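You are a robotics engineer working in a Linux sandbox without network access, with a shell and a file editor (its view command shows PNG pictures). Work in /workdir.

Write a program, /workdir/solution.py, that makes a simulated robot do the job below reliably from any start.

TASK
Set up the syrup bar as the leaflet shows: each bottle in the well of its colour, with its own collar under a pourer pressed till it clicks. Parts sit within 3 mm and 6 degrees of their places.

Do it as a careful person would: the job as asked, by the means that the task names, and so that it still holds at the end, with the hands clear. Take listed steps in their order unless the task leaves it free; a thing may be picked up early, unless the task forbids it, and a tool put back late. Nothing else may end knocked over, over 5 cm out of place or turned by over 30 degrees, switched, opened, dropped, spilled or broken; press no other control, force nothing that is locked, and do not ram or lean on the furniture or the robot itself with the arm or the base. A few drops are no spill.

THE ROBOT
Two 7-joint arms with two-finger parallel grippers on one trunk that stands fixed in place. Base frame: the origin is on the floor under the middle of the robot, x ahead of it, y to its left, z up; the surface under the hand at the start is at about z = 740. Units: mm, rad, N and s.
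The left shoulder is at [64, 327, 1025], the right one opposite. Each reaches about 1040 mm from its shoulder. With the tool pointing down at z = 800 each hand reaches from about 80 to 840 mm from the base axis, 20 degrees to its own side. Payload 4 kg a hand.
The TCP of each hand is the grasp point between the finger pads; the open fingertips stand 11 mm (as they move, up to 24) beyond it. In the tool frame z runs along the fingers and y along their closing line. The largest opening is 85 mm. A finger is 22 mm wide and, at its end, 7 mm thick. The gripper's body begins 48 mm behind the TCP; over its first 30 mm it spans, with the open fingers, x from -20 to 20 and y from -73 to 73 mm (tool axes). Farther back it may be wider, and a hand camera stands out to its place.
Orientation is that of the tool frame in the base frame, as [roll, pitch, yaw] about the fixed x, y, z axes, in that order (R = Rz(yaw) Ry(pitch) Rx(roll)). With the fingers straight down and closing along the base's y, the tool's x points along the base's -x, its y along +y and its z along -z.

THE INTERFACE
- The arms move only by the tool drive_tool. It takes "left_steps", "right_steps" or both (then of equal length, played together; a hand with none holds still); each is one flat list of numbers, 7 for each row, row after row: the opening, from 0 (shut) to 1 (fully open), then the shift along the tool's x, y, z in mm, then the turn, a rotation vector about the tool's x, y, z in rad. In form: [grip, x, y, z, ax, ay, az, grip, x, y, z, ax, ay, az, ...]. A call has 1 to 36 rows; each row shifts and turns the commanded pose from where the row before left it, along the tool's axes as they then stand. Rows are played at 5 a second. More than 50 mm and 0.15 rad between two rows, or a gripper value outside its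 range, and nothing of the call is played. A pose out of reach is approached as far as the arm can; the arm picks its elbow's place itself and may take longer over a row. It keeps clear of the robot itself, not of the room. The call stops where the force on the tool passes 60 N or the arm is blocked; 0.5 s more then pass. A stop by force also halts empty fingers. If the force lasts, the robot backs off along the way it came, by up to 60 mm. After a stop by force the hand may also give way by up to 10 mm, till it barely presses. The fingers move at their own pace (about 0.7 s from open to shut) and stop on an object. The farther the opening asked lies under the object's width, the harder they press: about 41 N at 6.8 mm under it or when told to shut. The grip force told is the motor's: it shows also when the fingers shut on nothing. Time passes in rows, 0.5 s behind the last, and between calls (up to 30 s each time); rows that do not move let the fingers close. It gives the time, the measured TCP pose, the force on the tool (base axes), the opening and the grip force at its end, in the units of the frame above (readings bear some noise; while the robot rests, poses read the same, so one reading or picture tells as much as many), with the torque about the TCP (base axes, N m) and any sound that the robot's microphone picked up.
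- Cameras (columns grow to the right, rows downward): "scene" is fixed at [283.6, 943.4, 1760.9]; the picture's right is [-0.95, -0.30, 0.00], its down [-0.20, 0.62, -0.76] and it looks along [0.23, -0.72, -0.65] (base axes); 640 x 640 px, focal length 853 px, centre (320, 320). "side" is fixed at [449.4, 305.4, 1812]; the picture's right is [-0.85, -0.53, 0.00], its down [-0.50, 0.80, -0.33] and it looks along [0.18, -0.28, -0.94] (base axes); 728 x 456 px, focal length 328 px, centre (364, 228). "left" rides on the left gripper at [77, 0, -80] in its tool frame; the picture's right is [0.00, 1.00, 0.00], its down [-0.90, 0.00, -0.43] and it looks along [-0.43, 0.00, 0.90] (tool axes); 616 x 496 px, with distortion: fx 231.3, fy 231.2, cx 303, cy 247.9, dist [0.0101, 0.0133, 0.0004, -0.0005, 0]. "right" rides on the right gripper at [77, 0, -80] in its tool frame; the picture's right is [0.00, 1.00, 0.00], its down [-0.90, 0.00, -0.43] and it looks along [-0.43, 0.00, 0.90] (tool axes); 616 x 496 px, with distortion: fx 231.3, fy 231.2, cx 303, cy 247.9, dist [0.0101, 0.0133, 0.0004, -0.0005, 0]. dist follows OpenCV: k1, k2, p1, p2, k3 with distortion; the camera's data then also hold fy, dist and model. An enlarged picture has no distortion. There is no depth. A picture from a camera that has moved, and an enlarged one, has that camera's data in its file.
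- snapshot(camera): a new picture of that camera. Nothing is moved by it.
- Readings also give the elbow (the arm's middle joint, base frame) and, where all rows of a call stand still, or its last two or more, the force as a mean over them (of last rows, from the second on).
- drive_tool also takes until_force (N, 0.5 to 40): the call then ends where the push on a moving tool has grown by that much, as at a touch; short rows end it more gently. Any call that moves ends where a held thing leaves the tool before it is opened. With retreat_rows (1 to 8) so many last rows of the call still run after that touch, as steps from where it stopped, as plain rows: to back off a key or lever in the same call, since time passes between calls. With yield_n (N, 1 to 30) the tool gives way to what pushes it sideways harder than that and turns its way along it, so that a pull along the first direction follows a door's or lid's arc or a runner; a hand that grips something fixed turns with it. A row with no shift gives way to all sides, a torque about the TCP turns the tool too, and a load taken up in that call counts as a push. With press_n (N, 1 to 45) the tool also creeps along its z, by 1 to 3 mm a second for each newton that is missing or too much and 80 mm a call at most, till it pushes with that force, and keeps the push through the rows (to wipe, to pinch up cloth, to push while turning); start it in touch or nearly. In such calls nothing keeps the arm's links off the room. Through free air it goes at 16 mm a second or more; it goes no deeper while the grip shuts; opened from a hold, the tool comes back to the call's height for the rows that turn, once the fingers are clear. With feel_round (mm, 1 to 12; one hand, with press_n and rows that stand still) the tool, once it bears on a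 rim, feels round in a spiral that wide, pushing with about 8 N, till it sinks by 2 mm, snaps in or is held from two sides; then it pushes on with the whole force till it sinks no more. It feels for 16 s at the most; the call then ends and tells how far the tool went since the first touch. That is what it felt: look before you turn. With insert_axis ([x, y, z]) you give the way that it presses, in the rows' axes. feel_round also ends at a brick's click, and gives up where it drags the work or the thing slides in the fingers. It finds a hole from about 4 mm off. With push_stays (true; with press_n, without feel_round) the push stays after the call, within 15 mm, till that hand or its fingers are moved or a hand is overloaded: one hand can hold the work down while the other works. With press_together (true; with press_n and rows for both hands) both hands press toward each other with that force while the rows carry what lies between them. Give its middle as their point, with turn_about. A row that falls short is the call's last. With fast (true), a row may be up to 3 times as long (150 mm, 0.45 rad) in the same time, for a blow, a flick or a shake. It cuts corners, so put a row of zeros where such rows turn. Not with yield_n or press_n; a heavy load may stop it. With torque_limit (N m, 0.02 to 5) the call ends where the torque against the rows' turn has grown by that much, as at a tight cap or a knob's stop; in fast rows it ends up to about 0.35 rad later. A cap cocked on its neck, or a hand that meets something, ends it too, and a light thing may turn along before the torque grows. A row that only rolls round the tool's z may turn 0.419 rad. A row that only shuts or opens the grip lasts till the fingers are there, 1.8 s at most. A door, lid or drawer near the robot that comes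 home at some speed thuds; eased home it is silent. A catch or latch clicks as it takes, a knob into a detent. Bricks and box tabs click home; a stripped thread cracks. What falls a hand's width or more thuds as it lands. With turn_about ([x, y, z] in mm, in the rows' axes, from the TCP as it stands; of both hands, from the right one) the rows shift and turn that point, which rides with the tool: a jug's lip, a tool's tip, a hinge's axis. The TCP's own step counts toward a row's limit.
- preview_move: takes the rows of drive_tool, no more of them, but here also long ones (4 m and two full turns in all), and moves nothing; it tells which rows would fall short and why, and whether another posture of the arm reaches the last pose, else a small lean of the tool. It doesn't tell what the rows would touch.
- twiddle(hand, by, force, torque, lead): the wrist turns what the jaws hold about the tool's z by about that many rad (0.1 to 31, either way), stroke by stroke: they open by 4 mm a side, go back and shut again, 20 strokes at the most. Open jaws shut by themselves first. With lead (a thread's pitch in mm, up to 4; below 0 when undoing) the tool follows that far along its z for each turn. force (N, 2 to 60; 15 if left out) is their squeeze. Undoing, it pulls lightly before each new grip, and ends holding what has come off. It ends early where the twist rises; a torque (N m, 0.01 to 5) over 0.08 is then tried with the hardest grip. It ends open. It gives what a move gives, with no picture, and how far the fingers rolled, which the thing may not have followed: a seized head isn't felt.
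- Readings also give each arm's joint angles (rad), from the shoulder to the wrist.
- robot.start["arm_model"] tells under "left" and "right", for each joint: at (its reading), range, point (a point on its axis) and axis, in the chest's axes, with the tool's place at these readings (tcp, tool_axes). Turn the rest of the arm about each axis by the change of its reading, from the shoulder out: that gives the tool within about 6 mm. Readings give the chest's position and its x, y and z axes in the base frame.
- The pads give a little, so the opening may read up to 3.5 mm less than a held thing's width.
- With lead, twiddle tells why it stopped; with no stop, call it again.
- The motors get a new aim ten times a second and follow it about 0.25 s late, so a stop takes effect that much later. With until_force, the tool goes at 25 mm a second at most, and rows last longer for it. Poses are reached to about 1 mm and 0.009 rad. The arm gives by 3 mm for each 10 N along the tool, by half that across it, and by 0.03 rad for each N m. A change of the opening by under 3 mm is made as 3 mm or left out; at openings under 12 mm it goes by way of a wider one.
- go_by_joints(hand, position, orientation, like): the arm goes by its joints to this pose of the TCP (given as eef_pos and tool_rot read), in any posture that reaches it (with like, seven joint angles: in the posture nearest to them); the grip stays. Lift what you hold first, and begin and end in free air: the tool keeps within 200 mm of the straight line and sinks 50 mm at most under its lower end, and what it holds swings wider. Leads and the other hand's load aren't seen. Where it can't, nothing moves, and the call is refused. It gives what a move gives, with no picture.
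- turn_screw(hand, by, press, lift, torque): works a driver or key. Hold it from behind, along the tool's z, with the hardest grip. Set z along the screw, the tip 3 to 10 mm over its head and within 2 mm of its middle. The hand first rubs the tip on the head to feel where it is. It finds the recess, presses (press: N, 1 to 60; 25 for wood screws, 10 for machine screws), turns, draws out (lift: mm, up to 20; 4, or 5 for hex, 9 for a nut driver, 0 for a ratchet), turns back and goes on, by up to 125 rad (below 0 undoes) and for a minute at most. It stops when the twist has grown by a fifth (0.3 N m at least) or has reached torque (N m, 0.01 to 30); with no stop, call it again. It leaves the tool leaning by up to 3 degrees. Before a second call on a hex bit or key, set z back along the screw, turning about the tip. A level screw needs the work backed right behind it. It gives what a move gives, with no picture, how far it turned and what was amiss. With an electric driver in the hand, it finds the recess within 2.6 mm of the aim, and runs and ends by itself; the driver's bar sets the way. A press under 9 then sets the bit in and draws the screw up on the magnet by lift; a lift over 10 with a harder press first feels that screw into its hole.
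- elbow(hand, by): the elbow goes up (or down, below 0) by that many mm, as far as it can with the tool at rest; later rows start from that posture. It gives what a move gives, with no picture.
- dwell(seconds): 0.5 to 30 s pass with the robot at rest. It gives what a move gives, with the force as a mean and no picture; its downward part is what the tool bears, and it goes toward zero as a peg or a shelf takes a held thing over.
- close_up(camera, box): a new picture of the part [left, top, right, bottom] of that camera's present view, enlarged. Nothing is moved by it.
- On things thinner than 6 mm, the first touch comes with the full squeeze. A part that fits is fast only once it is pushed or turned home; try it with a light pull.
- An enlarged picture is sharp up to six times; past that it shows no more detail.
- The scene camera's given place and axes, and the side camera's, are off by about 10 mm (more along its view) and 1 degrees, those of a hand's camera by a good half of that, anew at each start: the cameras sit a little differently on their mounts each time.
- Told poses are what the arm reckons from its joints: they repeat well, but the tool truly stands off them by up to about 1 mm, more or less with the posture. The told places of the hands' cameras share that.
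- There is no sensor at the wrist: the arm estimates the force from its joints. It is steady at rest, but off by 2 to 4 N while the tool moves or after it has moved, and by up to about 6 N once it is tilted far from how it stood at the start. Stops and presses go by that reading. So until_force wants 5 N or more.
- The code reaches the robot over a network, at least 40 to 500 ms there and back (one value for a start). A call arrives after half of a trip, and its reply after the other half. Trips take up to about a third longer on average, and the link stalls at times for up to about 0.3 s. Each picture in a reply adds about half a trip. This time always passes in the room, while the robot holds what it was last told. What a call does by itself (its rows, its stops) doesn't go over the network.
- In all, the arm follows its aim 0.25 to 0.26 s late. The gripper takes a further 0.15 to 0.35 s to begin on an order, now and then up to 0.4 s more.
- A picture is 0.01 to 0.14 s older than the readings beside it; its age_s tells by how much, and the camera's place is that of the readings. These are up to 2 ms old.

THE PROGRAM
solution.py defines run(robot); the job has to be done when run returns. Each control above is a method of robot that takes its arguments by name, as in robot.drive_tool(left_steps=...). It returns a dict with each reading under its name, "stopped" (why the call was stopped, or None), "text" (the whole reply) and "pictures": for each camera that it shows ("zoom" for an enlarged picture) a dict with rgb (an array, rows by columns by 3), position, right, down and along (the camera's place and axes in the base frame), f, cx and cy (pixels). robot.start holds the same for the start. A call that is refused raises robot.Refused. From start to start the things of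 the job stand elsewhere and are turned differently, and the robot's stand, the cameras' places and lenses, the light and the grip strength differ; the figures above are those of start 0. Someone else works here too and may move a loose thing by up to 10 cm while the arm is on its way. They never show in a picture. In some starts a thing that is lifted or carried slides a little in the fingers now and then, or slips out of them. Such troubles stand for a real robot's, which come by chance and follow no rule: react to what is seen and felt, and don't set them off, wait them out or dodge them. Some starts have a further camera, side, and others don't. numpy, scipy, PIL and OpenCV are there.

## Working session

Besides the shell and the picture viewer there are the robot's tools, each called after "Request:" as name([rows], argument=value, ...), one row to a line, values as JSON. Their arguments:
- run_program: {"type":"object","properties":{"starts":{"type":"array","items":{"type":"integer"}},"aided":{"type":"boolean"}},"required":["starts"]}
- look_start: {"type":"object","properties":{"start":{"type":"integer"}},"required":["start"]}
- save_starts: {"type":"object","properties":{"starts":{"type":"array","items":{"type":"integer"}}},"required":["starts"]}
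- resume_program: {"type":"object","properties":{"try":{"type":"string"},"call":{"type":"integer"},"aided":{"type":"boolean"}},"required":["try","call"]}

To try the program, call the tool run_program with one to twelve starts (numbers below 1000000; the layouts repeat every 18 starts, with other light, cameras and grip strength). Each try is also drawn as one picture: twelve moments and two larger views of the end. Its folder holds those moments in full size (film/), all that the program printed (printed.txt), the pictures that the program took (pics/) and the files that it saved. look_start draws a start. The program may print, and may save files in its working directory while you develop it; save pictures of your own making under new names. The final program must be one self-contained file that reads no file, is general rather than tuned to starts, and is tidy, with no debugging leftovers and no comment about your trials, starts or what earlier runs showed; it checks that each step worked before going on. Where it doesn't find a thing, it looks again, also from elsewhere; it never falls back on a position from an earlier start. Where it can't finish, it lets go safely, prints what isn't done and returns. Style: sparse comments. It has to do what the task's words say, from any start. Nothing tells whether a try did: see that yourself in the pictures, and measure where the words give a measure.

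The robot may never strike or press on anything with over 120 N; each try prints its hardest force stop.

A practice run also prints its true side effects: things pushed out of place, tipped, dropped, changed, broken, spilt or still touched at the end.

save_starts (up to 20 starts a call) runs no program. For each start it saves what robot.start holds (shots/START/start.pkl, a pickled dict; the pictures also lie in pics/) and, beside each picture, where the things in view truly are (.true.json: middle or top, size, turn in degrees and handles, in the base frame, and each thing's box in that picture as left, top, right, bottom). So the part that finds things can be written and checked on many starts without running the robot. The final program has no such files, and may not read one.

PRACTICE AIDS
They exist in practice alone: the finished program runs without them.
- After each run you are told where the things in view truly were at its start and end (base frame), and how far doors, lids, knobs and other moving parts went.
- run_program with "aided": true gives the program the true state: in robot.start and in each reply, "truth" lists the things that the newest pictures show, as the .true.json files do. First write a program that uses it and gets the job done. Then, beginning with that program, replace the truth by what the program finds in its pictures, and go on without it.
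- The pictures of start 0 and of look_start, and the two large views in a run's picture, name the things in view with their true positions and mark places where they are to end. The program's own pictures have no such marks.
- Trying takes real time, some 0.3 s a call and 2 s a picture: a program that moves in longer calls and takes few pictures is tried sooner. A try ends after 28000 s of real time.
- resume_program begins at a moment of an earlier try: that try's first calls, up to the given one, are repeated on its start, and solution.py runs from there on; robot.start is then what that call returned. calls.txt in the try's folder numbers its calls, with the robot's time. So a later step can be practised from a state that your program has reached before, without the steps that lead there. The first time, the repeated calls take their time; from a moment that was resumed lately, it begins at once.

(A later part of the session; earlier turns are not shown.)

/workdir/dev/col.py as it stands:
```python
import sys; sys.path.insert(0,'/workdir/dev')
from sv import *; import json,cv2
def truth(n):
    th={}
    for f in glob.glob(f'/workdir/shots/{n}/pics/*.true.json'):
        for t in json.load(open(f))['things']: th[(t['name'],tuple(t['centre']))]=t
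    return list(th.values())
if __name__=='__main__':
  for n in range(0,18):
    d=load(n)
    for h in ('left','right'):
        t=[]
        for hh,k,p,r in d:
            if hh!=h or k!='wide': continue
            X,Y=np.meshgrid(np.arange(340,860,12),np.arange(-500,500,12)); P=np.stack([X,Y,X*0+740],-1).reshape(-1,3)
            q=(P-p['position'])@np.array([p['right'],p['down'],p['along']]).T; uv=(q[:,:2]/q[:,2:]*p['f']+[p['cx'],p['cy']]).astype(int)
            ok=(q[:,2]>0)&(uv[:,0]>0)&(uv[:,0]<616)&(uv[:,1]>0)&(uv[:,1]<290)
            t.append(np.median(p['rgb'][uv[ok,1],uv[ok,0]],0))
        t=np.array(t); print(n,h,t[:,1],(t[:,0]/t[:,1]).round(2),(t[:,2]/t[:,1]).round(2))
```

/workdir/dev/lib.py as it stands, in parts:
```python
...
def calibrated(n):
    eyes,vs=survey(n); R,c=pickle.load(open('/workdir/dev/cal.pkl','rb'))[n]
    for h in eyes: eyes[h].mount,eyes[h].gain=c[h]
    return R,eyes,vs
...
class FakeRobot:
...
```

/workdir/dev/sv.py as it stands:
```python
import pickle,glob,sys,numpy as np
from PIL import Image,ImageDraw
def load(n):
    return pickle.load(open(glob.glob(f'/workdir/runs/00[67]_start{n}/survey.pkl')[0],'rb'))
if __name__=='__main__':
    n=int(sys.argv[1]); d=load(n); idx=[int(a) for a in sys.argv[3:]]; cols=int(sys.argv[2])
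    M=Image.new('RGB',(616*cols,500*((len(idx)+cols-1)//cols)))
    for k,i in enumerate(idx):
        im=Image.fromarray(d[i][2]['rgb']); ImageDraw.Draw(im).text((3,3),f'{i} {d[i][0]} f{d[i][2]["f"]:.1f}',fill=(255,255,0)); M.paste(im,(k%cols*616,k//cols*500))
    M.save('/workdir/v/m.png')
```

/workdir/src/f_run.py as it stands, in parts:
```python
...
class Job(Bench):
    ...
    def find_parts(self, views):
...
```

Request:
run_program(starts=[1,5,6,7,8,9,10,11,14,17], aided=true)

```text
start 1: the program ran to its end; ended at 1064 s after 568 calls; force stops 0; side effects: none; picture: runs/016_start1/film.png
truly, at the start (base frame, mm): red syrup bottle middle [622.0, 385.0, 814.0], turned 89.0 degrees; red collar middle [447.0, 285.0, 746.0], turned 167.0 degrees; yellow syrup bottle middle [852.0, 491.0, 814.0], turned -145.0 degrees; yellow collar middle [497.0, -261.0, 746.0], turned 158.0 degrees; green syrup bottle middle [755.0, 385.0, 814.0], turned 108.0 degrees; green collar middle [719.0, 499.0, 746.0], turned 10.0 degrees; purple syrup bottle middle [493.0, 428.0, 814.0], turned 92.0 degrees; purple collar middle [824.0, 165.0, 746.0], turned -26.0 degrees; blue syrup bottle middle [530.0, 325.0, 814.0], turned -138.0 degrees; blue collar middle [393.0, 129.0, 746.0], turned -162.0 degrees; white straw cup middle [541.0, -85.0, 800.0], turned -101.0 degrees; sign post middle [703.0, -364.0, 844.0], turned -100.0 degrees; sign post middle [768.0, -375.0, 844.0], turned -100.0 degrees; pink sign middle [795.0, -148.0, 765.0], turned -99.0 degrees; black pourer middle [778.0, 84.0, 756.0], turned -135.0 degrees; black pourer middle [555.0, 12.0, 756.0], turned -137.0 degrees
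truly, at the end (base frame, mm): red syrup bottle middle [680.0, 230.0, 820.0], turned 89.0 degrees; red collar middle [681.0, 230.0, 874.0], turned -145.0 degrees; yellow syrup bottle middle [680.0, 158.0, 820.0], turned -145.0 degrees; yellow collar middle [680.0, 157.0, 874.0], turned -178.0 degrees; green syrup bottle middle [680.0, 85.0, 820.0], turned 97.0 degrees; green collar middle [680.0, 85.0, 874.0], turned -12.0 degrees; purple syrup bottle middle [680.0, 14.0, 820.0], turned 54.0 degrees; purple collar middle [681.0, 14.0, 874.0], turned -39.0 degrees; blue syrup bottle middle [680.0, -58.0, 820.0], turned -125.0 degrees; blue collar middle [680.0, -58.0, 874.0], turned -150.0 degrees; white straw cup middle [680.0, -130.0, 806.0], turned -89.0 degrees; sign post middle [736.0, -94.0, 850.0], turned -88.0 degrees; sign post middle [736.0, 194.0, 850.0], turned -88.0 degrees; pink sign middle [736.0, 49.0, 961.0], turned -90.0 degrees; black pourer middle [680.0, 14.0, 906.0], turned 158.0 degrees; black pourer middle [680.0, 158.0, 906.0], turned 168.0 degrees
The syrup bar is set up.
calls 568 clock 1063.8 real 982 surveys 1

start 5: the program did not end by itself; ended at 67 s after 46 calls; force stops 0; side effects: none; picture: runs/016_start5/film.png
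truly, at the start (base frame, mm): red syrup bottle middle [678.0, 412.0, 814.0], turned 84.0 degrees; red collar middle [526.0, 187.0, 746.0], turned 127.0 degrees; yellow syrup bottle middle [681.0, 493.0, 814.0], turned 16.0 degrees; yellow collar middle [867.0, -161.0, 746.0], turned -97.0 degrees; green syrup bottle middle [763.0, 363.0, 814.0], turned 77.0 degrees; green collar middle [438.0, -25.0, 746.0], turned -11.0 degrees; purple syrup bottle middle [652.0, 310.0, 814.0], turned 79.0 degrees; purple collar middle [460.0, 331.0, 746.0], turned -109.0 degrees; blue syrup bottle middle [427.0, 185.0, 814.0], turned 116.0 degrees; blue collar middle [787.0, -116.0, 746.0], turned 40.0 degrees; white straw cup middle [424.0, -146.0, 800.0], turned -132.0 degrees; sign post middle [605.0, -363.0, 844.0], turned -62.0 degrees; sign post middle [663.0, -331.0, 844.0], turned -62.0 degrees; pink sign middle [750.0, -256.0, 765.0], turned -178.0 degrees; black pourer middle [777.0, 237.0, 756.0], turned -177.0 degrees; black pourer middle [811.0, 168.0, 756.0], turned 173.0 degrees
truly, at the end (base frame, mm): red syrup bottle middle [678.0, 412.0, 814.0], turned 84.0 degrees; red collar middle [526.0, 187.0, 746.0], turned 127.0 degrees; yellow syrup bottle middle [681.0, 493.0, 814.0], turned 16.0 degrees; yellow collar middle [867.0, -161.0, 746.0], turned -97.0 degrees; green syrup bottle middle [763.0, 363.0, 814.0], turned 77.0 degrees; green collar middle [438.0, -25.0, 746.0], turned -11.0 degrees; purple syrup bottle middle [652.0, 310.0, 814.0], turned 79.0 degrees; purple collar middle [460.0, 331.0, 746.0], turned -109.0 degrees; blue syrup bottle middle [427.0, 185.0, 814.0], turned 116.0 degrees; blue collar middle [787.0, -116.0, 746.0], turned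 40.0 degrees; white straw cup middle [424.0, -146.0, 800.0], turned -132.0 degrees; sign post middle [605.0, -363.0, 844.0], turned -62.0 degrees; sign post middle [663.0, -331.0, 844.0], turned -62.0 degrees; pink sign middle [750.0, -256.0, 765.0], turned -178.0 degrees; black pourer middle [777.0, 237.0, 756.0], turned -177.0 degrees; black pourer middle [811.0, 168.0, 756.0], turned 173.0 degrees

start 6: the program ran to its end; ended at 1293 s after 729 calls; force stops 0; side effects: none; picture: runs/016_start6/film.png
truly, at the start (base frame, mm): red syrup bottle middle [729.0, 435.0, 814.0], turned 85.0 degrees; red collar middle [565.0, -198.0, 746.0], turned -50.0 degrees; yellow syrup bottle middle [814.0, 243.0, 814.0], turned -136.0 degrees; yellow collar middle [841.0, 53.0, 746.0], turned -149.0 degrees; green syrup bottle middle [529.0, 278.0, 814.0], turned -96.0 degrees; green collar middle [542.0, -63.0, 746.0], turned -119.0 degrees; purple syrup bottle middle [661.0, 266.0, 814.0], turned -125.0 degrees; purple collar middle [821.0, -7.0, 746.0], turned 172.0 degrees; blue syrup bottle middle [537.0, 196.0, 814.0], turned -106.0 degrees; blue collar middle [813.0, -179.0, 746.0], turned 63.0 degrees; white straw cup middle [377.0, 51.0, 800.0], turned -39.0 degrees; sign post middle [547.0, -461.0, 844.0], turned -92.0 degrees; sign post middle [613.0, -463.0, 844.0], turned -92.0 degrees; pink sign middle [684.0, -375.0, 765.0], turned 3.0 degrees; black pourer middle [762.0, 337.0, 756.0], turned 4.0 degrees; black pourer middle [539.0, 33.0, 756.0], turned 6.0 degrees
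truly, at the end (base frame, mm): red syrup bottle middle [680.0, 130.0, 820.0], turned 73.0 degrees; red collar middle [680.0, 129.0, 874.0], turned -26.0 degrees; yellow syrup bottle middle [680.0, 58.0, 820.0], turned -148.0 degrees; yellow collar middle [680.0, 57.0, 874.0], turned -136.0 degrees; green syrup bottle middle [680.0, -15.0, 820.0], turned -109.0 degrees; green collar middle [681.0, -15.0, 874.0], turned -119.0 degrees; purple syrup bottle middle [680.0, -87.0, 820.0], turned -136.0 degrees; purple collar middle [680.0, -86.0, 874.0], turned -175.0 degrees; blue syrup bottle middle [680.0, -159.0, 820.0], turned -131.0 degrees; blue collar middle [681.0, -159.0, 874.0], turned 62.0 degrees; white straw cup middle [681.0, -230.0, 806.0], turned -39.0 degrees; sign post middle [736.0, 94.0, 850.0], turned -94.0 degrees; sign post middle [737.0, -195.0, 850.0], turned -63.0 degrees; pink sign middle [736.0, -50.0, 961.0], turned -90.0 degrees; black pourer middle [680.0, -15.0, 906.0], turned -154.0 degrees; black pourer middle [680.0, 58.0, 906.0], turned -157.0 degrees
note: the pourer slipped out
note: the pourer is not where it was
note: the fingers missed the sign
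The syrup bar is set up.
calls 729 clock 1292.5 real 1141 surveys 4

start 7: the program ran to its end; ended at 1052 s after 723 calls; force stops 0; side effects: none; picture: runs/016_start7/film.png
truly, at the start (base frame, mm): red syrup bottle middle [458.0, 11.0, 814.0], turned 3.0 degrees; red collar middle [700.0, 290.0, 746.0], turned -112.0 degrees; yellow syrup bottle middle [806.0, 79.0, 814.0], turned 94.0 degrees; yellow collar middle [377.0, -177.0, 746.0], turned 125.0 degrees; green syrup bottle middle [533.0, 382.0, 814.0], turned 38.0 degrees; green collar middle [787.0, 343.0, 746.0], turned -120.0 degrees; purple syrup bottle middle [693.0, 427.0, 814.0], turned -3.0 degrees; purple collar middle [763.0, 254.0, 746.0], turned 31.0 degrees; blue syrup bottle middle [561.0, 186.0, 814.0], turned 23.0 degrees; blue collar middle [536.0, -274.0, 746.0], turned 108.0 degrees; white straw cup middle [820.0, -258.0, 800.0], turned -50.0 degrees; sign post middle [651.0, -428.0, 844.0], turned -92.0 degrees; sign post middle [717.0, -430.0, 844.0], turned -92.0 degrees; pink sign middle [585.0, -521.0, 765.0], turned -8.0 degrees; black pourer middle [800.0, 164.0, 756.0], turned -47.0 degrees; black pourer middle [446.0, -194.0, 756.0], turned -85.0 degrees
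truly, at the end (base frame, mm): red syrup bottle middle [680.0, 130.0, 820.0], turned 15.0 degrees; red collar middle [680.0, 130.0, 874.0], turned -112.0 degrees; yellow syrup bottle middle [680.0, 58.0, 820.0], turned 94.0 degrees; yellow collar middle [680.0, 58.0, 874.0], turned 148.0 degrees; green syrup bottle middle [680.0, -14.0, 820.0], turned 15.0 degrees; green collar middle [680.0, -14.0, 874.0], turned -143.0 degrees; purple syrup bottle middle [680.0, -86.0, 820.0], turned -39.0 degrees; purple collar middle [681.0, -86.0, 874.0], turned 31.0 degrees; blue syrup bottle middle [680.0, -158.0, 820.0], turned -1.0 degrees; blue collar middle [680.0, -159.0, 874.0], turned 96.0 degrees; white straw cup middle [681.0, -230.0, 806.0], turned -26.0 degrees; sign post middle [736.0, 94.0, 850.0], turned -80.0 degrees; sign post middle [736.0, -194.0, 850.0], turned -80.0 degrees; pink sign middle [737.0, -51.0, 961.0], turned -90.0 degrees; black pourer middle [680.0, -14.0, 906.0], turned 159.0 degrees; black pourer middle [680.0, 58.0, 906.0], turned 168.0 degrees
note: the pourer is not where it was
note: a pourer did not click
The syrup bar is set up.
calls 723 clock 1051.6 real 954 surveys 3

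start 8: the program ran to its end; ended at 858 s after 568 calls; force stops 0; side effects: none; picture: runs/016_start8/film.png
truly, at the start (base frame, mm): red syrup bottle middle [723.0, 260.0, 814.0], turned 156.0 degrees; red collar middle [534.0, 30.0, 746.0], turned 109.0 degrees; yellow syrup bottle middle [784.0, 85.0, 814.0], turned -153.0 degrees; yellow collar middle [830.0, -46.0, 746.0], turned 114.0 degrees; green syrup bottle middle [604.0, 252.0, 814.0], turned -128.0 degrees; green collar middle [459.0, -11.0, 746.0], turned -84.0 degrees; purple syrup bottle middle [721.0, 184.0, 814.0], turned -3.0 degrees; purple collar middle [803.0, 227.0, 746.0], turned 24.0 degrees; blue syrup bottle middle [732.0, 392.0, 814.0], turned 6.0 degrees; blue collar middle [430.0, -236.0, 746.0], turned -9.0 degrees; white straw cup middle [798.0, -275.0, 800.0], turned 85.0 degrees; sign post middle [507.0, -427.0, 844.0], turned -56.0 degrees; sign post middle [561.0, -390.0, 844.0], turned -56.0 degrees; pink sign middle [657.0, -590.0, 765.0], turned -178.0 degrees; black pourer middle [460.0, 116.0, 756.0], turned 104.0 degrees; black pourer middle [592.0, -53.0, 756.0], turned -40.0 degrees
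truly, at the end (base frame, mm): red syrup bottle middle [680.0, 80.0, 820.0], turned 143.0 degrees; red collar middle [680.0, 80.0, 874.0], turned 73.0 degrees; yellow syrup bottle middle [680.0, 8.0, 820.0], turned -150.0 degrees; yellow collar middle [680.0, 9.0, 874.0], turned 103.0 degrees; green syrup bottle middle [681.0, -64.0, 820.0], turned -127.0 degrees; green collar middle [681.0, -64.0, 874.0], turned -131.0 degrees; purple syrup bottle middle [680.0, -136.0, 820.0], turned -27.0 degrees; purple collar middle [681.0, -136.0, 874.0], turned -2.0 degrees; blue syrup bottle middle [680.0, -209.0, 820.0], turned -6.0 degrees; blue collar middle [681.0, -209.0, 874.0], turned -33.0 degrees; white straw cup middle [680.0, -279.0, 806.0], turned 109.0 degrees; sign post middle [736.0, 44.0, 850.0], turned -56.0 degrees; sign post middle [736.0, -244.0, 850.0], turned -55.0 degrees; pink sign middle [736.0, -100.0, 961.0], turned -90.0 degrees; black pourer middle [680.0, -209.0, 906.0], turned -78.0 degrees; black pourer middle [681.0, -64.0, 906.0], turned 156.0 degrees
note: the green bottle slipped out
The syrup bar is set up.
calls 568 clock 857.7 real 850 surveys 2

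start 9: the program ran to its end; ended at 786 s after 551 calls; force stops 0; side effects: none; picture: runs/016_start9/film.png
truly, at the start (base frame, mm): red syrup bottle middle [639.0, 340.0, 814.0], turned -55.0 degrees; red collar middle [822.0, -149.0, 746.0], turned 180.0 degrees; yellow syrup bottle middle [780.0, 97.0, 814.0], turned 86.0 degrees; yellow collar middle [415.0, 99.0, 746.0], turned 167.0 degrees; green syrup bottle middle [762.0, 385.0, 814.0], turned 123.0 degrees; green collar middle [481.0, 33.0, 746.0], turned 120.0 degrees; purple syrup bottle middle [541.0, -146.0, 814.0], turned 166.0 degrees; purple collar middle [558.0, 9.0, 746.0], turned 63.0 degrees; blue syrup bottle middle [819.0, 178.0, 814.0], turned -11.0 degrees; blue collar middle [520.0, 96.0, 746.0], turned -94.0 degrees; white straw cup middle [548.0, -271.0, 800.0], turned -153.0 degrees; sign post middle [540.0, -484.0, 844.0], turned -92.0 degrees; sign post middle [606.0, -485.0, 844.0], turned -92.0 degrees; pink sign middle [706.0, -403.0, 765.0], turned 6.0 degrees; black pourer middle [565.0, 188.0, 756.0], turned 104.0 degrees; black pourer middle [795.0, -38.0, 756.0], turned -38.0 degrees
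truly, at the end (base frame, mm): red syrup bottle middle [680.0, 80.0, 820.0], turned -79.0 degrees; red collar middle [680.0, 80.0, 874.0], turned -157.0 degrees; yellow syrup bottle middle [680.0, 7.0, 820.0], turned 86.0 degrees; yellow collar middle [680.0, 8.0, 874.0], turned -179.0 degrees; green syrup bottle middle [680.0, -65.0, 820.0], turned 99.0 degrees; green collar middle [679.0, -65.0, 874.0], turned 142.0 degrees; purple syrup bottle middle [681.0, -137.0, 820.0], turned 165.0 degrees; purple collar middle [681.0, -137.0, 874.0], turned 50.0 degrees; blue syrup bottle middle [680.0, -208.0, 820.0], turned -35.0 degrees; blue collar middle [680.0, -208.0, 874.0], turned -120.0 degrees; white straw cup middle [680.0, -280.0, 806.0], turned -153.0 degrees; sign post middle [736.0, 44.0, 850.0], turned -92.0 degrees; sign post middle [736.0, -244.0, 850.0], turned -79.0 degrees; pink sign middle [736.0, -101.0, 961.0], turned -90.0 degrees; black pourer middle [680.0, -208.0, 906.0], turned 168.0 degrees; black pourer middle [680.0, 7.0, 906.0], turned 135.0 degrees
The syrup bar is set up.
calls 551 clock 785.9 real 762 surveys 1

start 10: the program did not end by itself; ended at 68 s after 46 calls; force stops 0; side effects: none; picture: runs/016_start10/film.png
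truly, at the start (base frame, mm): red syrup bottle middle [559.0, 303.0, 814.0], turned -61.0 degrees; red collar middle [498.0, 188.0, 746.0], turned 70.0 degrees; yellow syrup bottle middle [805.0, 127.0, 814.0], turned -105.0 degrees; yellow collar middle [798.0, -125.0, 746.0], turned 108.0 degrees; green syrup bottle middle [731.0, 337.0, 814.0], turned 6.0 degrees; green collar middle [875.0, 267.0, 746.0], turned 110.0 degrees; purple syrup bottle middle [795.0, 19.0, 814.0], turned 42.0 degrees; purple collar middle [775.0, 261.0, 746.0], turned -115.0 degrees; blue syrup bottle middle [583.0, 215.0, 814.0], turned -56.0 degrees; blue collar middle [478.0, 37.0, 746.0], turned 133.0 degrees; white straw cup middle [778.0, -223.0, 800.0], turned -174.0 degrees; sign post middle [642.0, -527.0, 844.0], turned -70.0 degrees; sign post middle [704.0, -505.0, 844.0], turned -70.0 degrees; pink sign middle [522.0, -338.0, 765.0], turned -32.0 degrees; black pourer middle [358.0, 17.0, 756.0], turned 31.0 degrees; black pourer middle [479.0, -156.0, 756.0], turned -100.0 degrees
truly, at the end (base frame, mm): red syrup bottle middle [559.0, 303.0, 814.0], turned -61.0 degrees; red collar middle [498.0, 188.0, 746.0], turned 70.0 degrees; yellow syrup bottle middle [805.0, 127.0, 814.0], turned -105.0 degrees; yellow collar middle [798.0, -125.0, 746.0], turned 108.0 degrees; green syrup bottle middle [731.0, 337.0, 814.0], turned 6.0 degrees; green collar middle [875.0, 267.0, 746.0], turned 110.0 degrees; purple syrup bottle middle [795.0, 19.0, 814.0], turned 42.0 degrees; purple collar middle [775.0, 261.0, 746.0], turned -115.0 degrees; blue syrup bottle middle [583.0, 215.0, 814.0], turned -56.0 degrees; blue collar middle [478.0, 37.0, 746.0], turned 133.0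 degrees; white straw cup middle [778.0, -223.0, 800.0], turned -174.0 degrees; sign post middle [642.0, -527.0, 844.0], turned -70.0 degrees; sign post middle [704.0, -505.0, 844.0], turned -70.0 degrees; pink sign middle [522.0, -338.0, 765.0], turned -32.0 degrees; black pourer middle [358.0, 17.0, 756.0], turned 31.0 degrees; black pourer middle [479.0, -156.0, 756.0], turned -100.0 degrees

start 11: the program ran to its end; ended at 982 s after 603 calls; force stops 0; side effects: none; picture: runs/016_start11/film.png
truly, at the start (base frame, mm): red syrup bottle middle [509.0, 148.0, 814.0], turned -88.0 degrees; red collar middle [493.0, -191.0, 746.0], turned -119.0 degrees; yellow syrup bottle middle [627.0, 465.0, 814.0], turned -115.0 degrees; yellow collar middle [790.0, -228.0, 746.0], turned 92.0 degrees; green syrup bottle middle [765.0, 364.0, 814.0], turned -63.0 degrees; green collar middle [372.0, -70.0, 746.0], turned -167.0 degrees; purple syrup bottle middle [393.0, 236.0, 814.0], turned 127.0 degrees; purple collar middle [524.0, -33.0, 746.0], turned 97.0 degrees; blue syrup bottle middle [642.0, 300.0, 814.0], turned 59.0 degrees; blue collar middle [397.0, 84.0, 746.0], turned -180.0 degrees; white straw cup middle [714.0, -302.0, 800.0], turned -85.0 degrees; sign post middle [616.0, -420.0, 844.0], turned -79.0 degrees; sign post middle [681.0, -407.0, 844.0], turned -79.0 degrees; pink sign middle [477.0, -326.0, 765.0], turned -178.0 degrees; black pourer middle [891.0, 219.0, 756.0], turned 178.0 degrees; black pourer middle [384.0, 341.0, 756.0], turned 22.0 degrees
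truly, at the end (base frame, mm): red syrup bottle middle [680.0, 180.0, 820.0], turned -88.0 degrees; red collar middle [680.0, 181.0, 874.0], turned -86.0 degrees; yellow syrup bottle middle [680.0, 108.0, 820.0], turned -139.0 degrees; yellow collar middle [680.0, 109.0, 874.0], turned 128.0 degrees; green syrup bottle middle [680.0, 36.0, 820.0], turned -87.0 degrees; green collar middle [681.0, 36.0, 874.0], turned 157.0 degrees; purple syrup bottle middle [679.0, -37.0, 820.0], turned 91.0 degrees; purple collar middle [680.0, -37.0, 874.0], turned 97.0 degrees; blue syrup bottle middle [680.0, -108.0, 820.0], turned 47.0 degrees; blue collar middle [680.0, -107.0, 874.0], turned 157.0 degrees; white straw cup middle [680.0, -181.0, 806.0], turned -50.0 degrees; sign post middle [737.0, 144.0, 850.0], turned -80.0 degrees; sign post middle [736.0, -144.0, 850.0], turned -67.0 degrees; pink sign middle [736.0, 1.0, 961.0], turned 90.0 degrees; black pourer middle [679.0, -37.0, 906.0], turned 163.0 degrees; black pourer middle [680.0, -108.0, 906.0], turned 175.0 degrees
note: the pourer is not where it was
The syrup bar is set up.
calls 603 clock 981.7 real 913 surveys 2

start 14: the program ran to its end; ended at 994 s after 634 calls; force stops 0; side effects: none; picture: runs/016_start14/film.png
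truly, at the start (base frame, mm): red syrup bottle middle [423.0, 109.0, 814.0], turned -54.0 degrees; red collar middle [559.0, 269.0, 746.0], turned -107.0 degrees; yellow syrup bottle middle [732.0, 247.0, 814.0], turned -92.0 degrees; yellow collar middle [599.0, -233.0, 746.0], turned 121.0 degrees; green syrup bottle middle [821.0, 236.0, 814.0], turned -174.0 degrees; green collar middle [574.0, -149.0, 746.0], turned 42.0 degrees; purple syrup bottle middle [575.0, 361.0, 814.0], turned 178.0 degrees; purple collar middle [549.0, 191.0, 746.0], turned 151.0 degrees; blue syrup bottle middle [661.0, 425.0, 814.0], turned 120.0 degrees; blue collar middle [466.0, 261.0, 746.0], turned -116.0 degrees; white straw cup middle [784.0, -38.0, 800.0], turned 113.0 degrees; sign post middle [538.0, -421.0, 844.0], turned -108.0 degrees; sign post middle [601.0, -441.0, 844.0], turned -108.0 degrees; pink sign middle [774.0, -327.0, 765.0], turned -90.0 degrees; black pourer middle [511.0, -85.0, 756.0], turned 18.0 degrees; black pourer middle [418.0, -153.0, 756.0], turned 37.0 degrees
truly, at the end (base frame, mm): red syrup bottle middle [680.0, 129.0, 820.0], turned -54.0 degrees; red collar middle [680.0, 129.0, 874.0], turned -108.0 degrees; yellow syrup bottle middle [680.0, 58.0, 820.0], turned -104.0 degrees; yellow collar middle [680.0, 58.0, 874.0], turned 133.0 degrees; green syrup bottle middle [681.0, -15.0, 820.0], turned 174.0 degrees; green collar middle [681.0, -15.0, 874.0], turned 42.0 degrees; purple syrup bottle middle [680.0, -86.0, 820.0], turned 178.0 degrees; purple collar middle [680.0, -86.0, 874.0], turned 127.0 degrees; blue syrup bottle middle [680.0, -158.0, 820.0], turned 120.0 degrees; blue collar middle [680.0, -159.0, 874.0], turned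 -140.0 degrees; white straw cup middle [680.0, -230.0, 806.0], turned 113.0 degrees; sign post middle [736.0, 94.0, 850.0], turned -108.0 degrees; sign post middle [736.0, -194.0, 850.0], turned -83.0 degrees; pink sign middle [736.0, -50.0, 961.0], turned 90.0 degrees; black pourer middle [680.0, 58.0, 906.0], turned 168.0 degrees; black pourer middle [681.0, -15.0, 906.0], turned -144.0 degrees
note: a pourer did not click
The syrup bar is set up.
calls 634 clock 994.0 real 930 surveys 2

start 17: the program did not end by itself; ended at 65 s after 46 calls; force stops 0; side effects: none; picture: runs/016_start17/film.png
truly, at the start (base frame, mm): red syrup bottle middle [638.0, 376.0, 814.0], turned -169.0 degrees; red collar middle [372.0, -88.0, 746.0], turned 126.0 degrees; yellow syrup bottle middle [826.0, 111.0, 814.0], turned 82.0 degrees; yellow collar middle [451.0, 11.0, 746.0], turned -104.0 degrees; green syrup bottle middle [659.0, 500.0, 814.0], turned 45.0 degrees; green collar middle [943.0, 255.0, 746.0], turned -93.0 degrees; purple syrup bottle middle [782.0, 234.0, 814.0], turned 32.0 degrees; purple collar middle [531.0, -52.0, 746.0], turned -97.0 degrees; blue syrup bottle middle [439.0, 355.0, 814.0], turned 122.0 degrees; blue collar middle [541.0, 287.0, 746.0], turned -155.0 degrees; white straw cup middle [455.0, -115.0, 800.0], turned 57.0 degrees; sign post middle [689.0, -394.0, 844.0], turned -59.0 degrees; sign post middle [746.0, -360.0, 844.0], turned -59.0 degrees; pink sign middle [814.0, -118.0, 765.0], turned 100.0 degrees; black pourer middle [601.0, -71.0, 756.0], turned 68.0 degrees; black pourer middle [458.0, 72.0, 756.0], turned -12.0 degrees
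truly, at the end (base frame, mm): red syrup bottle middle [638.0, 376.0, 814.0], turned -169.0 degrees; red collar middle [372.0, -88.0, 746.0], turned 126.0 degrees; yellow syrup bottle middle [826.0, 111.0, 814.0], turned 82.0 degrees; yellow collar middle [451.0, 11.0, 746.0], turned -104.0 degrees; green syrup bottle middle [659.0, 500.0, 814.0], turned 45.0 degrees; green collar middle [943.0, 255.0, 746.0], turned -93.0 degrees; purple syrup bottle middle [782.0, 234.0, 814.0], turned 32.0 degrees; purple collar middle [531.0, -52.0, 746.0], turned -97.0 degrees; blue syrup bottle middle [439.0, 355.0, 814.0], turned 122.0 degrees; blue collar middle [541.0, 287.0, 746.0], turned -155.0 degrees; white straw cup middle [455.0, -115.0, 800.0], turned 57.0 degrees; sign post middle [689.0, -394.0, 844.0], turned -59.0 degrees; sign post middle [746.0, -360.0, 844.0], turned -59.0 degrees; pink sign middle [814.0, -118.0, 765.0], turned 100.0 degrees; black pourer middle [601.0, -71.0, 756.0], turned 68.0 degrees; black pourer middle [458.0, 72.0, 756.0], turned -12.0 degrees
```

```bash
cd /workdir; for s in 5 10 17; do echo "== $s"; ls runs/016_start$s; tail -3 runs/016_start$s/printed.txt; tail -2 runs/016_start$s/log.txt | cut -c1-200; done; free -m; cat /sys/fs/cgroup/memory.max /sys/fs/cgroup/memory.events /sys/fs/cgroup/memory.peak 2>/dev/null; dmesg 2>/dev/null | tail -5; ulimit -a | grep -iE "mem|cpu"; cd dev; cat > t15.py <<'EOF'
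from lib import *
import resource
n=5; R,eyes,vs=calibrated(n); W=[v for v in vs if v.f<250]; W=W[:5]+W[6:11]
j=Job(FakeRobot(n)); j.rack=R; print(resource.getrusage(0).ru_maxrss/1e3); t0=time.process_time(); j.find_parts(W); print(time.process_time()-t0,resource.getrusage(0).ru_maxrss/1e3, len(W[0].maps))
EOF
python3 t15.py
```

```text
== 5
calls.txt
film
film.png
log.txt
pics
printed.txt
solution.py
46 seen green bottle  [(0.7, 762.4, 364.7, 1), (0.24, 809.0, 441.0, 0), (0.2, 736.4, 328.3, 0)]
46 seen purple bottle  [(0.47, 652.5, 310.9, 1), (0.15, 672.5, 400.9, 0), (0.13, 655.8, 443.0, 0)]
== 10
calls.txt
film
film.png
log.txt
pics
printed.txt
solution.py
46 seen sign  [(0.76, 521.5, -337.7, 1)]
46 seen red collar  [(0.73, 499.8, 189.3, 1), (0.22, 501.5, 189.9, 0), (0.21, 977.4, 550.3, 0)]
== 17
calls.txt
film
film.png
log.txt
pics
printed.txt
solution.py
46 seen post  [(0.91, 746.2, -360.4, 1), (0.74, 689.5, -394.2, 1), (0.13, 692.8, -648.9, 0), (0.1, 835.6, -613.3, 0)]
46 seen sign  [(0.8, 813.8, -118.4, 1), (0.2, 789.7, 107.1, 1)]
               total        used        free      shared  buff/cache   available
Mem:            3984         289        3786          13          65        3695
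Swap:              0           0           0
max locked memory           (kbytes, -l) 8192
max memory size             (kbytes, -m) unlimited
cpu time                   (seconds, -t) unlimited
virtual memory              (kbytes, -v) unlimited
121.912
15.983694455 480.908 20
```

```bash
cd /workdir; ls; wc -l src/*.py dev/*.py; cat src/a_base.py
```

```text
dev
pics
runs
shots
show.py
solution.py
src
src_014
start0
v
    71 src/a_base.py
   242 src/b_see.py
   275 src/c_parts.py
   259 src/d_plan.py
   263 src/e_job.py
   501 src/f_run.py
     7 dev/build.py
    19 dev/col.py
    18 dev/ev.py
    57 dev/ex.py
    13 dev/g.py
    30 dev/g2.py
    11 dev/kin.py
    14 dev/lg.py
    62 dev/lib.py
    15 dev/m.py
    10 dev/pv.py
    53 dev/rackfit.py
    34 dev/sim.py
    12 dev/st.py
    10 dev/sv.py
    18 dev/t1.py
    12 dev/t10.py
     6 dev/t11.py
    29 dev/t12.py
     7 dev/t13.py
    27 dev/t14.py
     4 dev/t15.py
    20 dev/t2.py
    30 dev/t3.py
    10 dev/t4.py
    20 dev/t5.py
     5 dev/t6.py
     4 dev/t7.py
    24 dev/t8.py
    16 dev/t9.py
    80 dev/wrap.py
  2288 total
"""Sets up the syrup bar: bottles, collars, pourers, straw cup, posts and sign, in this order."""
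from itertools import chain, product

import cv2
import numpy as np
from scipy.ndimage import gaussian_filter1d, map_coordinates
from scipy.optimize import linear_sum_assignment
from scipy.spatial.transform import Rotation

UP = np.array([0.0, 0.0, 1.0])
TABLE = 740.0
BENCH = (300.0, 1000.0, -640.0, 560.0)
FLAVOURS = ("red", "yellow", "green", "purple", "blue")

# The rack in its own frame: origin on the table amid the wells, x toward the post holes.
RACK_TOP, WELL_FLOOR, BLOCK_TOP = 35.0, 6.0, 30.0
RACK_FRONT, RACK_BACK, RACK_END = -61.8, 71.8, 221.8
WELLS = np.array([[0.0, (2.5 - i) * 72] for i in range(6)])
HOLES = np.array([[56.0, 144.0], [56.0, -144.0]])


def unit(v):
    return v / np.maximum(np.linalg.norm(v, axis=-1, keepdims=True), 1e-9)


def dot(a, b):
    return (a * b).sum(-1)


def turn(axis, degrees):
    return Rotation.from_rotvec(np.multiply.outer(np.radians(degrees), np.eye(3)["xyz".index(axis)])).as_matrix()


def pose(rot=np.eye(3), pos=(0, 0, 0)):
    rot, pos = np.asarray(rot, float), np.asarray(pos, float)
    out = np.zeros(np.broadcast_shapes(rot.shape[:-2], pos.shape[:-1]) + (4, 4))
    out[..., :3, :3], out[..., :3, 3], out[..., 3, 3] = rot, pos, 1
    return out


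def shifted(frame, by):
    out = frame.copy()
    out[..., :3, 3] += by
    return out


def apply(frame, points):
    return np.asarray(points, float) @ np.swapaxes(frame[..., :3, :3], -1, -2) + (
        frame[..., None, :3, 3] if frame.ndim > 2 else frame[:3, 3])


def angle_between(a, b):
    return np.degrees(np.arccos(np.clip((dot(a[..., :3, :3], b[..., :3, :3]).sum(-1) - 1) / 2, -1, 1)))


def ring(radius, z, count=32):
    t = np.arange(count) * 2 * np.pi / count
    return np.c_[radius * np.cos(t), radius * np.sin(t), np.full(count, float(z))]


def lathe(*profile):
    return np.vstack([ring(radius, z) for radius, z in profile])


def box(xs, ys, zs):
    return np.array([[x, y, z] for x in xs for y in ys for z in zs], float)


def tip_reach(gap):
    """How far the fingertips stand beyond the TCP at this opening."""
    return 24 - 51.4 * (1 - np.sqrt(1 - ((gap / 2 - 4.5) / 57.15) ** 2))
```

```bash
cd /workdir; cat src/b_see.py
```

```text
CAMERA_AT = np.array([77.0, 0.0, -80.0])
CAMERA_AXES = np.array([[0, 1, 0], [-1, 0, 0], [0, 0, 1]]) @ turn("y", 25.5)


# Hue range in degrees and least saturation, once the table's colour is balanced.
HUES = {"red": (-8, 18, 0.36), "yellow": (41, 66, 0.45), "green": (88, 148, 0.25), "purple": (250, 310, 0.18),
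        "blue": (196, 235, 0.2), "teal": (153, 192, 0.3), "pink": (318, 352, 0.33), "wood": (18, 40, 0.4)}


class Eye:
    """What is learnt about one hand camera: its offset on the mount and its colour gains."""

    def __init__(self):
        self.mount = np.zeros(6)
        self.gain = np.ones(3)


class View:
    def __init__(self, picture, eye, tool, gap):
        self.rgb, self.eye, self.tool, self.gap = picture["rgb"], eye, tool, gap
        self.f = picture["f"]
        self.centre = np.array([picture["cx"], picture["cy"]]) - 0.5
        self.place, self.axes = apply(tool, CAMERA_AT), CAMERA_AXES @ tool[:3, :3].T
        self.size = np.array(self.rgb.shape[1::-1])
        self.maps = {}

    def camera(self):
        mount = self.eye.mount
        return self.place + mount[:3] @ self.axes, cv2.Rodrigues(mount[3:])[0] @ self.axes

    def project(self, points):
        place, axes = self.camera()
        q = (points - place) @ axes.T
        return q[..., :2] / np.maximum(q[..., 2:], 5.0) * self.f + self.centre

    def faces(self, point):
        return dot(point - self.place, self.axes[2]) > 40

    def scale(self, points):
        place, axes = self.camera()
        return self.f / np.maximum((points - place) @ axes[2], 5.0)

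    def gradient(self, points, normal):
        """Pixels that each point's image goes along its normal for a mm's shift along x, y and z."""
        uv = self.project(points)
        return np.stack([dot(self.project(points + 0.01 * e) - uv, normal) * 100 for e in np.eye(3)], -1)

    def across(self, points, tangent, side):
        """Image normals of edges that run along tangent, pointing toward side."""
        uv = self.project(points)
        normal = unit(self.project(points + 0.1 * tangent) - uv)[:, ::-1] * [1, -1]
        return normal * np.sign(dot(self.project(points + 0.1 * side) - uv, normal))[:, None]

    def sample(self, image, points):
        """The image's values where these points show, NaN outside of it."""
        uv = self.project(points).astype(np.float32)
        flat = uv.reshape(-1, uv.shape[-2], 2) if uv.ndim > 2 else uv[None]
        out = cv2.remap(image, flat, None, cv2.INTER_LINEAR, borderValue=(np.nan,) * 4)
        return out.reshape(uv.shape[:-1] + image.shape[2:])

    def cover(self, hulls, margin):
        """The pixels that these convex bodies cover, each widened by the margin in mm."""
        mask = np.zeros(self.rgb.shape[:2], np.uint8)
        place, axes = self.camera()
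        for points in hulls:
            if ((points - place) @ axes[2]).max() > 10:
                hull = cv2.convexHull(self.project(points).clip(-2e4, 2e4).astype(np.int32))
                cv2.fillConvexPoly(mask, hull, 1)
                cv2.polylines(mask, [hull], True, 1, int(2 * margin * np.median(self.scale(points)) + 1))
        return mask > 0

    def map(self, name):
        """The balanced picture, a mix of its channels, a mask, or how much each pixel looks like the named stuff."""
        if name not in self.maps:
            self.maps[name] = self.make_map(name)
        return self.maps[name]

    def make_map(self, name):
        if name == "rgb":
            return cv2.GaussianBlur(self.rgb * self.eye.gain.astype(np.float32), (0, 0), 0.6)
        if isinstance(name, tuple):
            return self.map("rgb") @ np.float32(name)
        if name == "hsv":
            return cv2.cvtColor(self.map("rgb"), cv2.COLOR_RGB2HSV)
        if name == "hand":
            return self.cover([apply(self.tool, hull) for hull in finger_hulls(self.gap)], 1.2)
        if name == "edges":
            return edge_distances(cv2.GaussianBlur(np.sqrt(self.map("rgb")), (0, 0), 1.1))
        hue, sat, val = cv2.split(self.map("hsv"))
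        if name == "dark":
            return ramp(val, 0.62, 0.42) * ramp(sat, 0.45, 0.3)
        if name == "steel":
            return ramp(sat, 0.19, 0.11)
        if name == "straws":
            pink, teal = (cv2.GaussianBlur(ramp(abs(hue - middle), 32, 24) * ramp(sat, 0.12, 0.22), (0, 0), self.f / 45)
                          for middle in (326, 160))
            return ramp(np.minimum(pink, teal), 0.01, 0.09)
        low, high, least = HUES[name]
        if name in ("yellow", "wood"):
            hue = hue + 10 * ramp(sat, 0.66, 0.78)
        off = abs((hue - (low + high) / 2 + 180) % 360 - 180) - (high - low) / 2
        return ramp(off, 2.5, -2.5) * ramp(sat, least - 0.06, least + 0.06) * ramp(val, 0.1, 0.2)


def edge_distances(image):
    """For each of twelve directions, every pixel's distance to the nearest edge that faces that way."""
    dx, dy = (cv2.Sobel(image, cv2.CV_32F, *order) * 1000 for order in ((1, 0), (0, 1)))
    edge = cv2.Canny(dx.astype(np.int16), dy.astype(np.int16), 55, 100, L2gradient=True) > 0
    facing = np.arctan2((2 * dx * dy).sum(-1), (dx * dx - dy * dy).sum(-1))
    return np.array([cv2.distanceTransform(np.uint8(~edge | (np.cos(facing - k * np.pi / 6) < 0.8)), cv2.DIST_L2, 5)
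                     for k in range(12)])


def ramp(value, zero, one):
    return np.clip((value - zero) / (one - zero), 0, 1)


def finger_hulls(gap):
    """Convex bodies in the tool frame that make up the fingers and the palm."""
    half, tip = gap / 2, tip_reach(gap)
    hulls = [box((-20, 20), (-38, 38), (-50, -70))]
    for side in (1, -1):
        hulls += [hull * [1, side, 1] for hull in (
            np.vstack([box((-11, 8.5), (half, half + 7.5), (tip,)), box((-11, 11), (half, half + 7.5), (tip - 38,))]),
            box((-8, 8), (half + 5, half + 13.5), (tip - 6, tip - 40)),
            np.vstack([box((-9, 9), (half + 3, half + 17), (tip - 30,)),
                       box((-10, 10), (half, half + 29), (tip - 41, tip - 55))]),
            np.vstack([box((-20, 20), (half - 1, half + 14), (tip - 37,)), box((-20, 20), (4, 22), (-62,))]),
            np.vstack([box((-12, 12), (half + 10, half + 29), (tip - 43,)), box((-12, 12), (45, 70), (-75,))]))]
    return hulls


def grid(xs, ys, z):
    x, y = np.meshgrid(xs, ys, indexing="ij")
    return np.stack([x, y, np.full(x.shape, float(z))], -1)


def balance(views):
    """Sets a camera's gains so that the table top shows in its true colour at brightness 1."""
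    points = grid(np.arange(340, 860, 8.0), np.arange(-500, 500, 8.0), TABLE)
    seen = np.vstack([v.sample(v.rgb.astype(np.float32), points).reshape(-1, 3) for v in views])
    seen = seen[np.isfinite(seen[:, 0])]
    seen = seen[(seen.min(1) > 0.55 * seen.max(1)) & (seen[:, 1] > 60) & (seen.max(1) < 250)]
    level = np.median(seen[:, 1])
    views[0].eye.gain = np.array([1.05, 1, 0.8]) / np.median(seen / seen[:, 1:2], 0) / level


def find_edges(image, uv, normal, reach):
    """Offset along each normal to the steepest rise of the image, with that slope and the value past it."""
    steps = np.arange(-reach - 2, reach + 2.1, 0.5)
    at = uv[:, None] + normal[:, None] * steps[:, None]
    line = map_coordinates(image, [at[..., 1], at[..., 0]], order=1, cval=np.nan)
    slope = gaussian_filter1d(line, 2, axis=1, order=1)
    slope[~np.isfinite(line).all(1)] = 0
    rows = np.arange(len(uv))
    best = slope[:, 4:-4].argmax(1) + 4
    before, peak, after = (slope[rows, best + d] for d in (-1, 0, 1))
    fine = 0.25 * (before - after) / np.minimum(before - 2 * peak + after, -1e-9)
    peak = np.where((peak >= before) & (peak >= after), peak, 0)
    return steps[best] + fine.clip(-0.5, 0.5), peak, line[rows, best + 4]


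def rack_edges():
    """Points on the edges of the rack's top, each with the direction toward the teal side."""
    circle = ring(1, 0, 40)
    points = [circle * 25.68 + [*at, 0] for at in WELLS] + [circle[::2] * 7.41 + [*at, 0] for at in HOLES]
    inward = [circle] * 6 + [circle[::2]] * 2
    for a, b, count, way in (((RACK_BACK, -215), (RACK_BACK, 215), 40, (-1, 0)),
                             ((RACK_FRONT, -215), (RACK_FRONT, 215), 40, (1, 0)),
                             ((-55, RACK_END), (65, RACK_END), 14, (0, -1)),
                             ((-55, -RACK_END), (65, -RACK_END), 14, (0, 1))):
        points.append(np.linspace([*a, 0], [*b, 0], count))
        inward.append(np.tile([*way, 0], (count, 1)))
    return np.vstack(points) + UP * RACK_TOP, np.vstack(inward)


def fingertip_edges(gap):
    """Points on the fingertips' outline in the tool frame, with each edge's direction and its outer side."""
    points, tangent, side = [], [], []
    tip, half = tip_reach(gap), gap / 2 - 0.12
    for s in (1, -1):
        for a, b, out in (((8.45, half + 1.5, tip), (8.45, half + 5, tip), (1, 0, 1)),
                          ((8, half, tip), (-8, half, tip), (0, -1, 0)),
                          ((-11, half, tip - 3), (-11, half, tip - 25), (0, -1, 0))):
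            line = np.linspace(a, b, 8) * [1, s, 1]
            points.append(line)
            tangent.append(np.tile(unit(line[-1] - line[0]), (8, 1)))
            side.append(np.tile(np.multiply(out, [1, s, 1]), (8, 1)))
    return np.vstack(points), np.vstack(tangent), np.vstack(side)


def calibrate(views, rack):
    """Fits the rack's pose and the cameras' mounts to the edges of the rack and of the fingertips."""
    points, inward = rack_edges()
    eyes = list({id(v.eye): v.eye for v in views}.values())
    rack = rack.copy()
    wobble = np.zeros((len(views), 6))
    spread = np.r_[50, 50, 10, 1, np.tile([8, 8, 8, 0.015, 0.015, 0.015], len(eyes)),
                   np.tile([0.4, 0.4, 0.4, 0.001, 0.001, 0.001], len(views))]
    for reach in (22, 16, 12, 8, 6, 4, 3, 2, 1.5, 1.5):
        frame = pose(turn("z", rack[3]), rack[:3])
        blocks = []
        for k, view in enumerate(views):
            place, axes = view.camera()
            rgb = view.map("rgb")
            world, way = apply(frame, points), inward @ frame[:3, :3].T
            world += wobble[k, :3] + np.cross(wobble[k, 3:], world - place)
            sets = [(world, np.cross(way, UP), way, rgb[..., 1] - 0.8 * rgb[..., 0], 0.01, 0.28)]
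            if reach < 10:
                tips, tangent, side = fingertip_edges(view.gap)
                rot = view.tool[:3, :3].T
                sets.append((apply(view.tool, tips), tangent @ rot, side @ rot, rgb[..., 1], 0.04, 0.55))
            for on_finger, (at, tangent, side, image, least_slope, least_past) in enumerate(sets):
                normal, scale = view.across(at, tangent, side), view.scale(at)
                offset, slope, past = find_edges(image, view.project(at), normal, max(3, int(reach * np.median(scale))))
                ok = (slope > least_slope) & (past > least_past)
                at, g = at[ok], view.gradient(at[ok], normal[ok])
                spin = np.cross(at - place, g)
                jac = np.zeros((len(at), len(spread)))
                jac[:, 4 + 6 * eyes.index(view.eye):][:, :6] = np.c_[-g @ axes.T, spin @ axes.T]
                if not on_finger:
                    jac[:, :4] = np.c_[g, np.cross(at - rack[:3], g)[:, 2]]
                    jac[:, 4 + 6 * (len(eyes) + k):][:, :6] = np.c_[g, spin]
                blocks.append((jac, offset[ok], np.maximum(reach / 4 * scale[ok], 0.5)))
        jac, offset, sigma = (np.concatenate(part) for part in zip(*blocks))
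        held = np.r_[0, 0, rack[2] - TABLE, 0, np.concatenate([eye.mount for eye in eyes]), wobble.ravel()]
        step, rest = solve(jac, offset, sigma, held, spread)
        rack += step[:4] * [1, 1, 1, 180 / np.pi]
        for k, eye in enumerate(eyes):
            eye.mount = eye.mount + step[4 + 6 * k:][:6]
        wobble += step[4 + 6 * len(eyes):].reshape(-1, 6)
    return pose(turn("z", rack[3]), rack[:3]), np.mean(abs(rest) < 1)


def solve(jac, offset, sigma, held, spread):
    """A robust Gauss-Newton step for parameters that now lie at held, with a prior of that spread about zero."""
    rest = offset
    for _ in range(6):
        weighed = jac.T / (sigma ** 2 + rest ** 2) / 4
        step = np.linalg.solve(weighed @ jac + np.diag(spread ** -2.0), weighed @ offset - held / spread ** 2)
        rest = offset - jac @ step
    return step, rest
```

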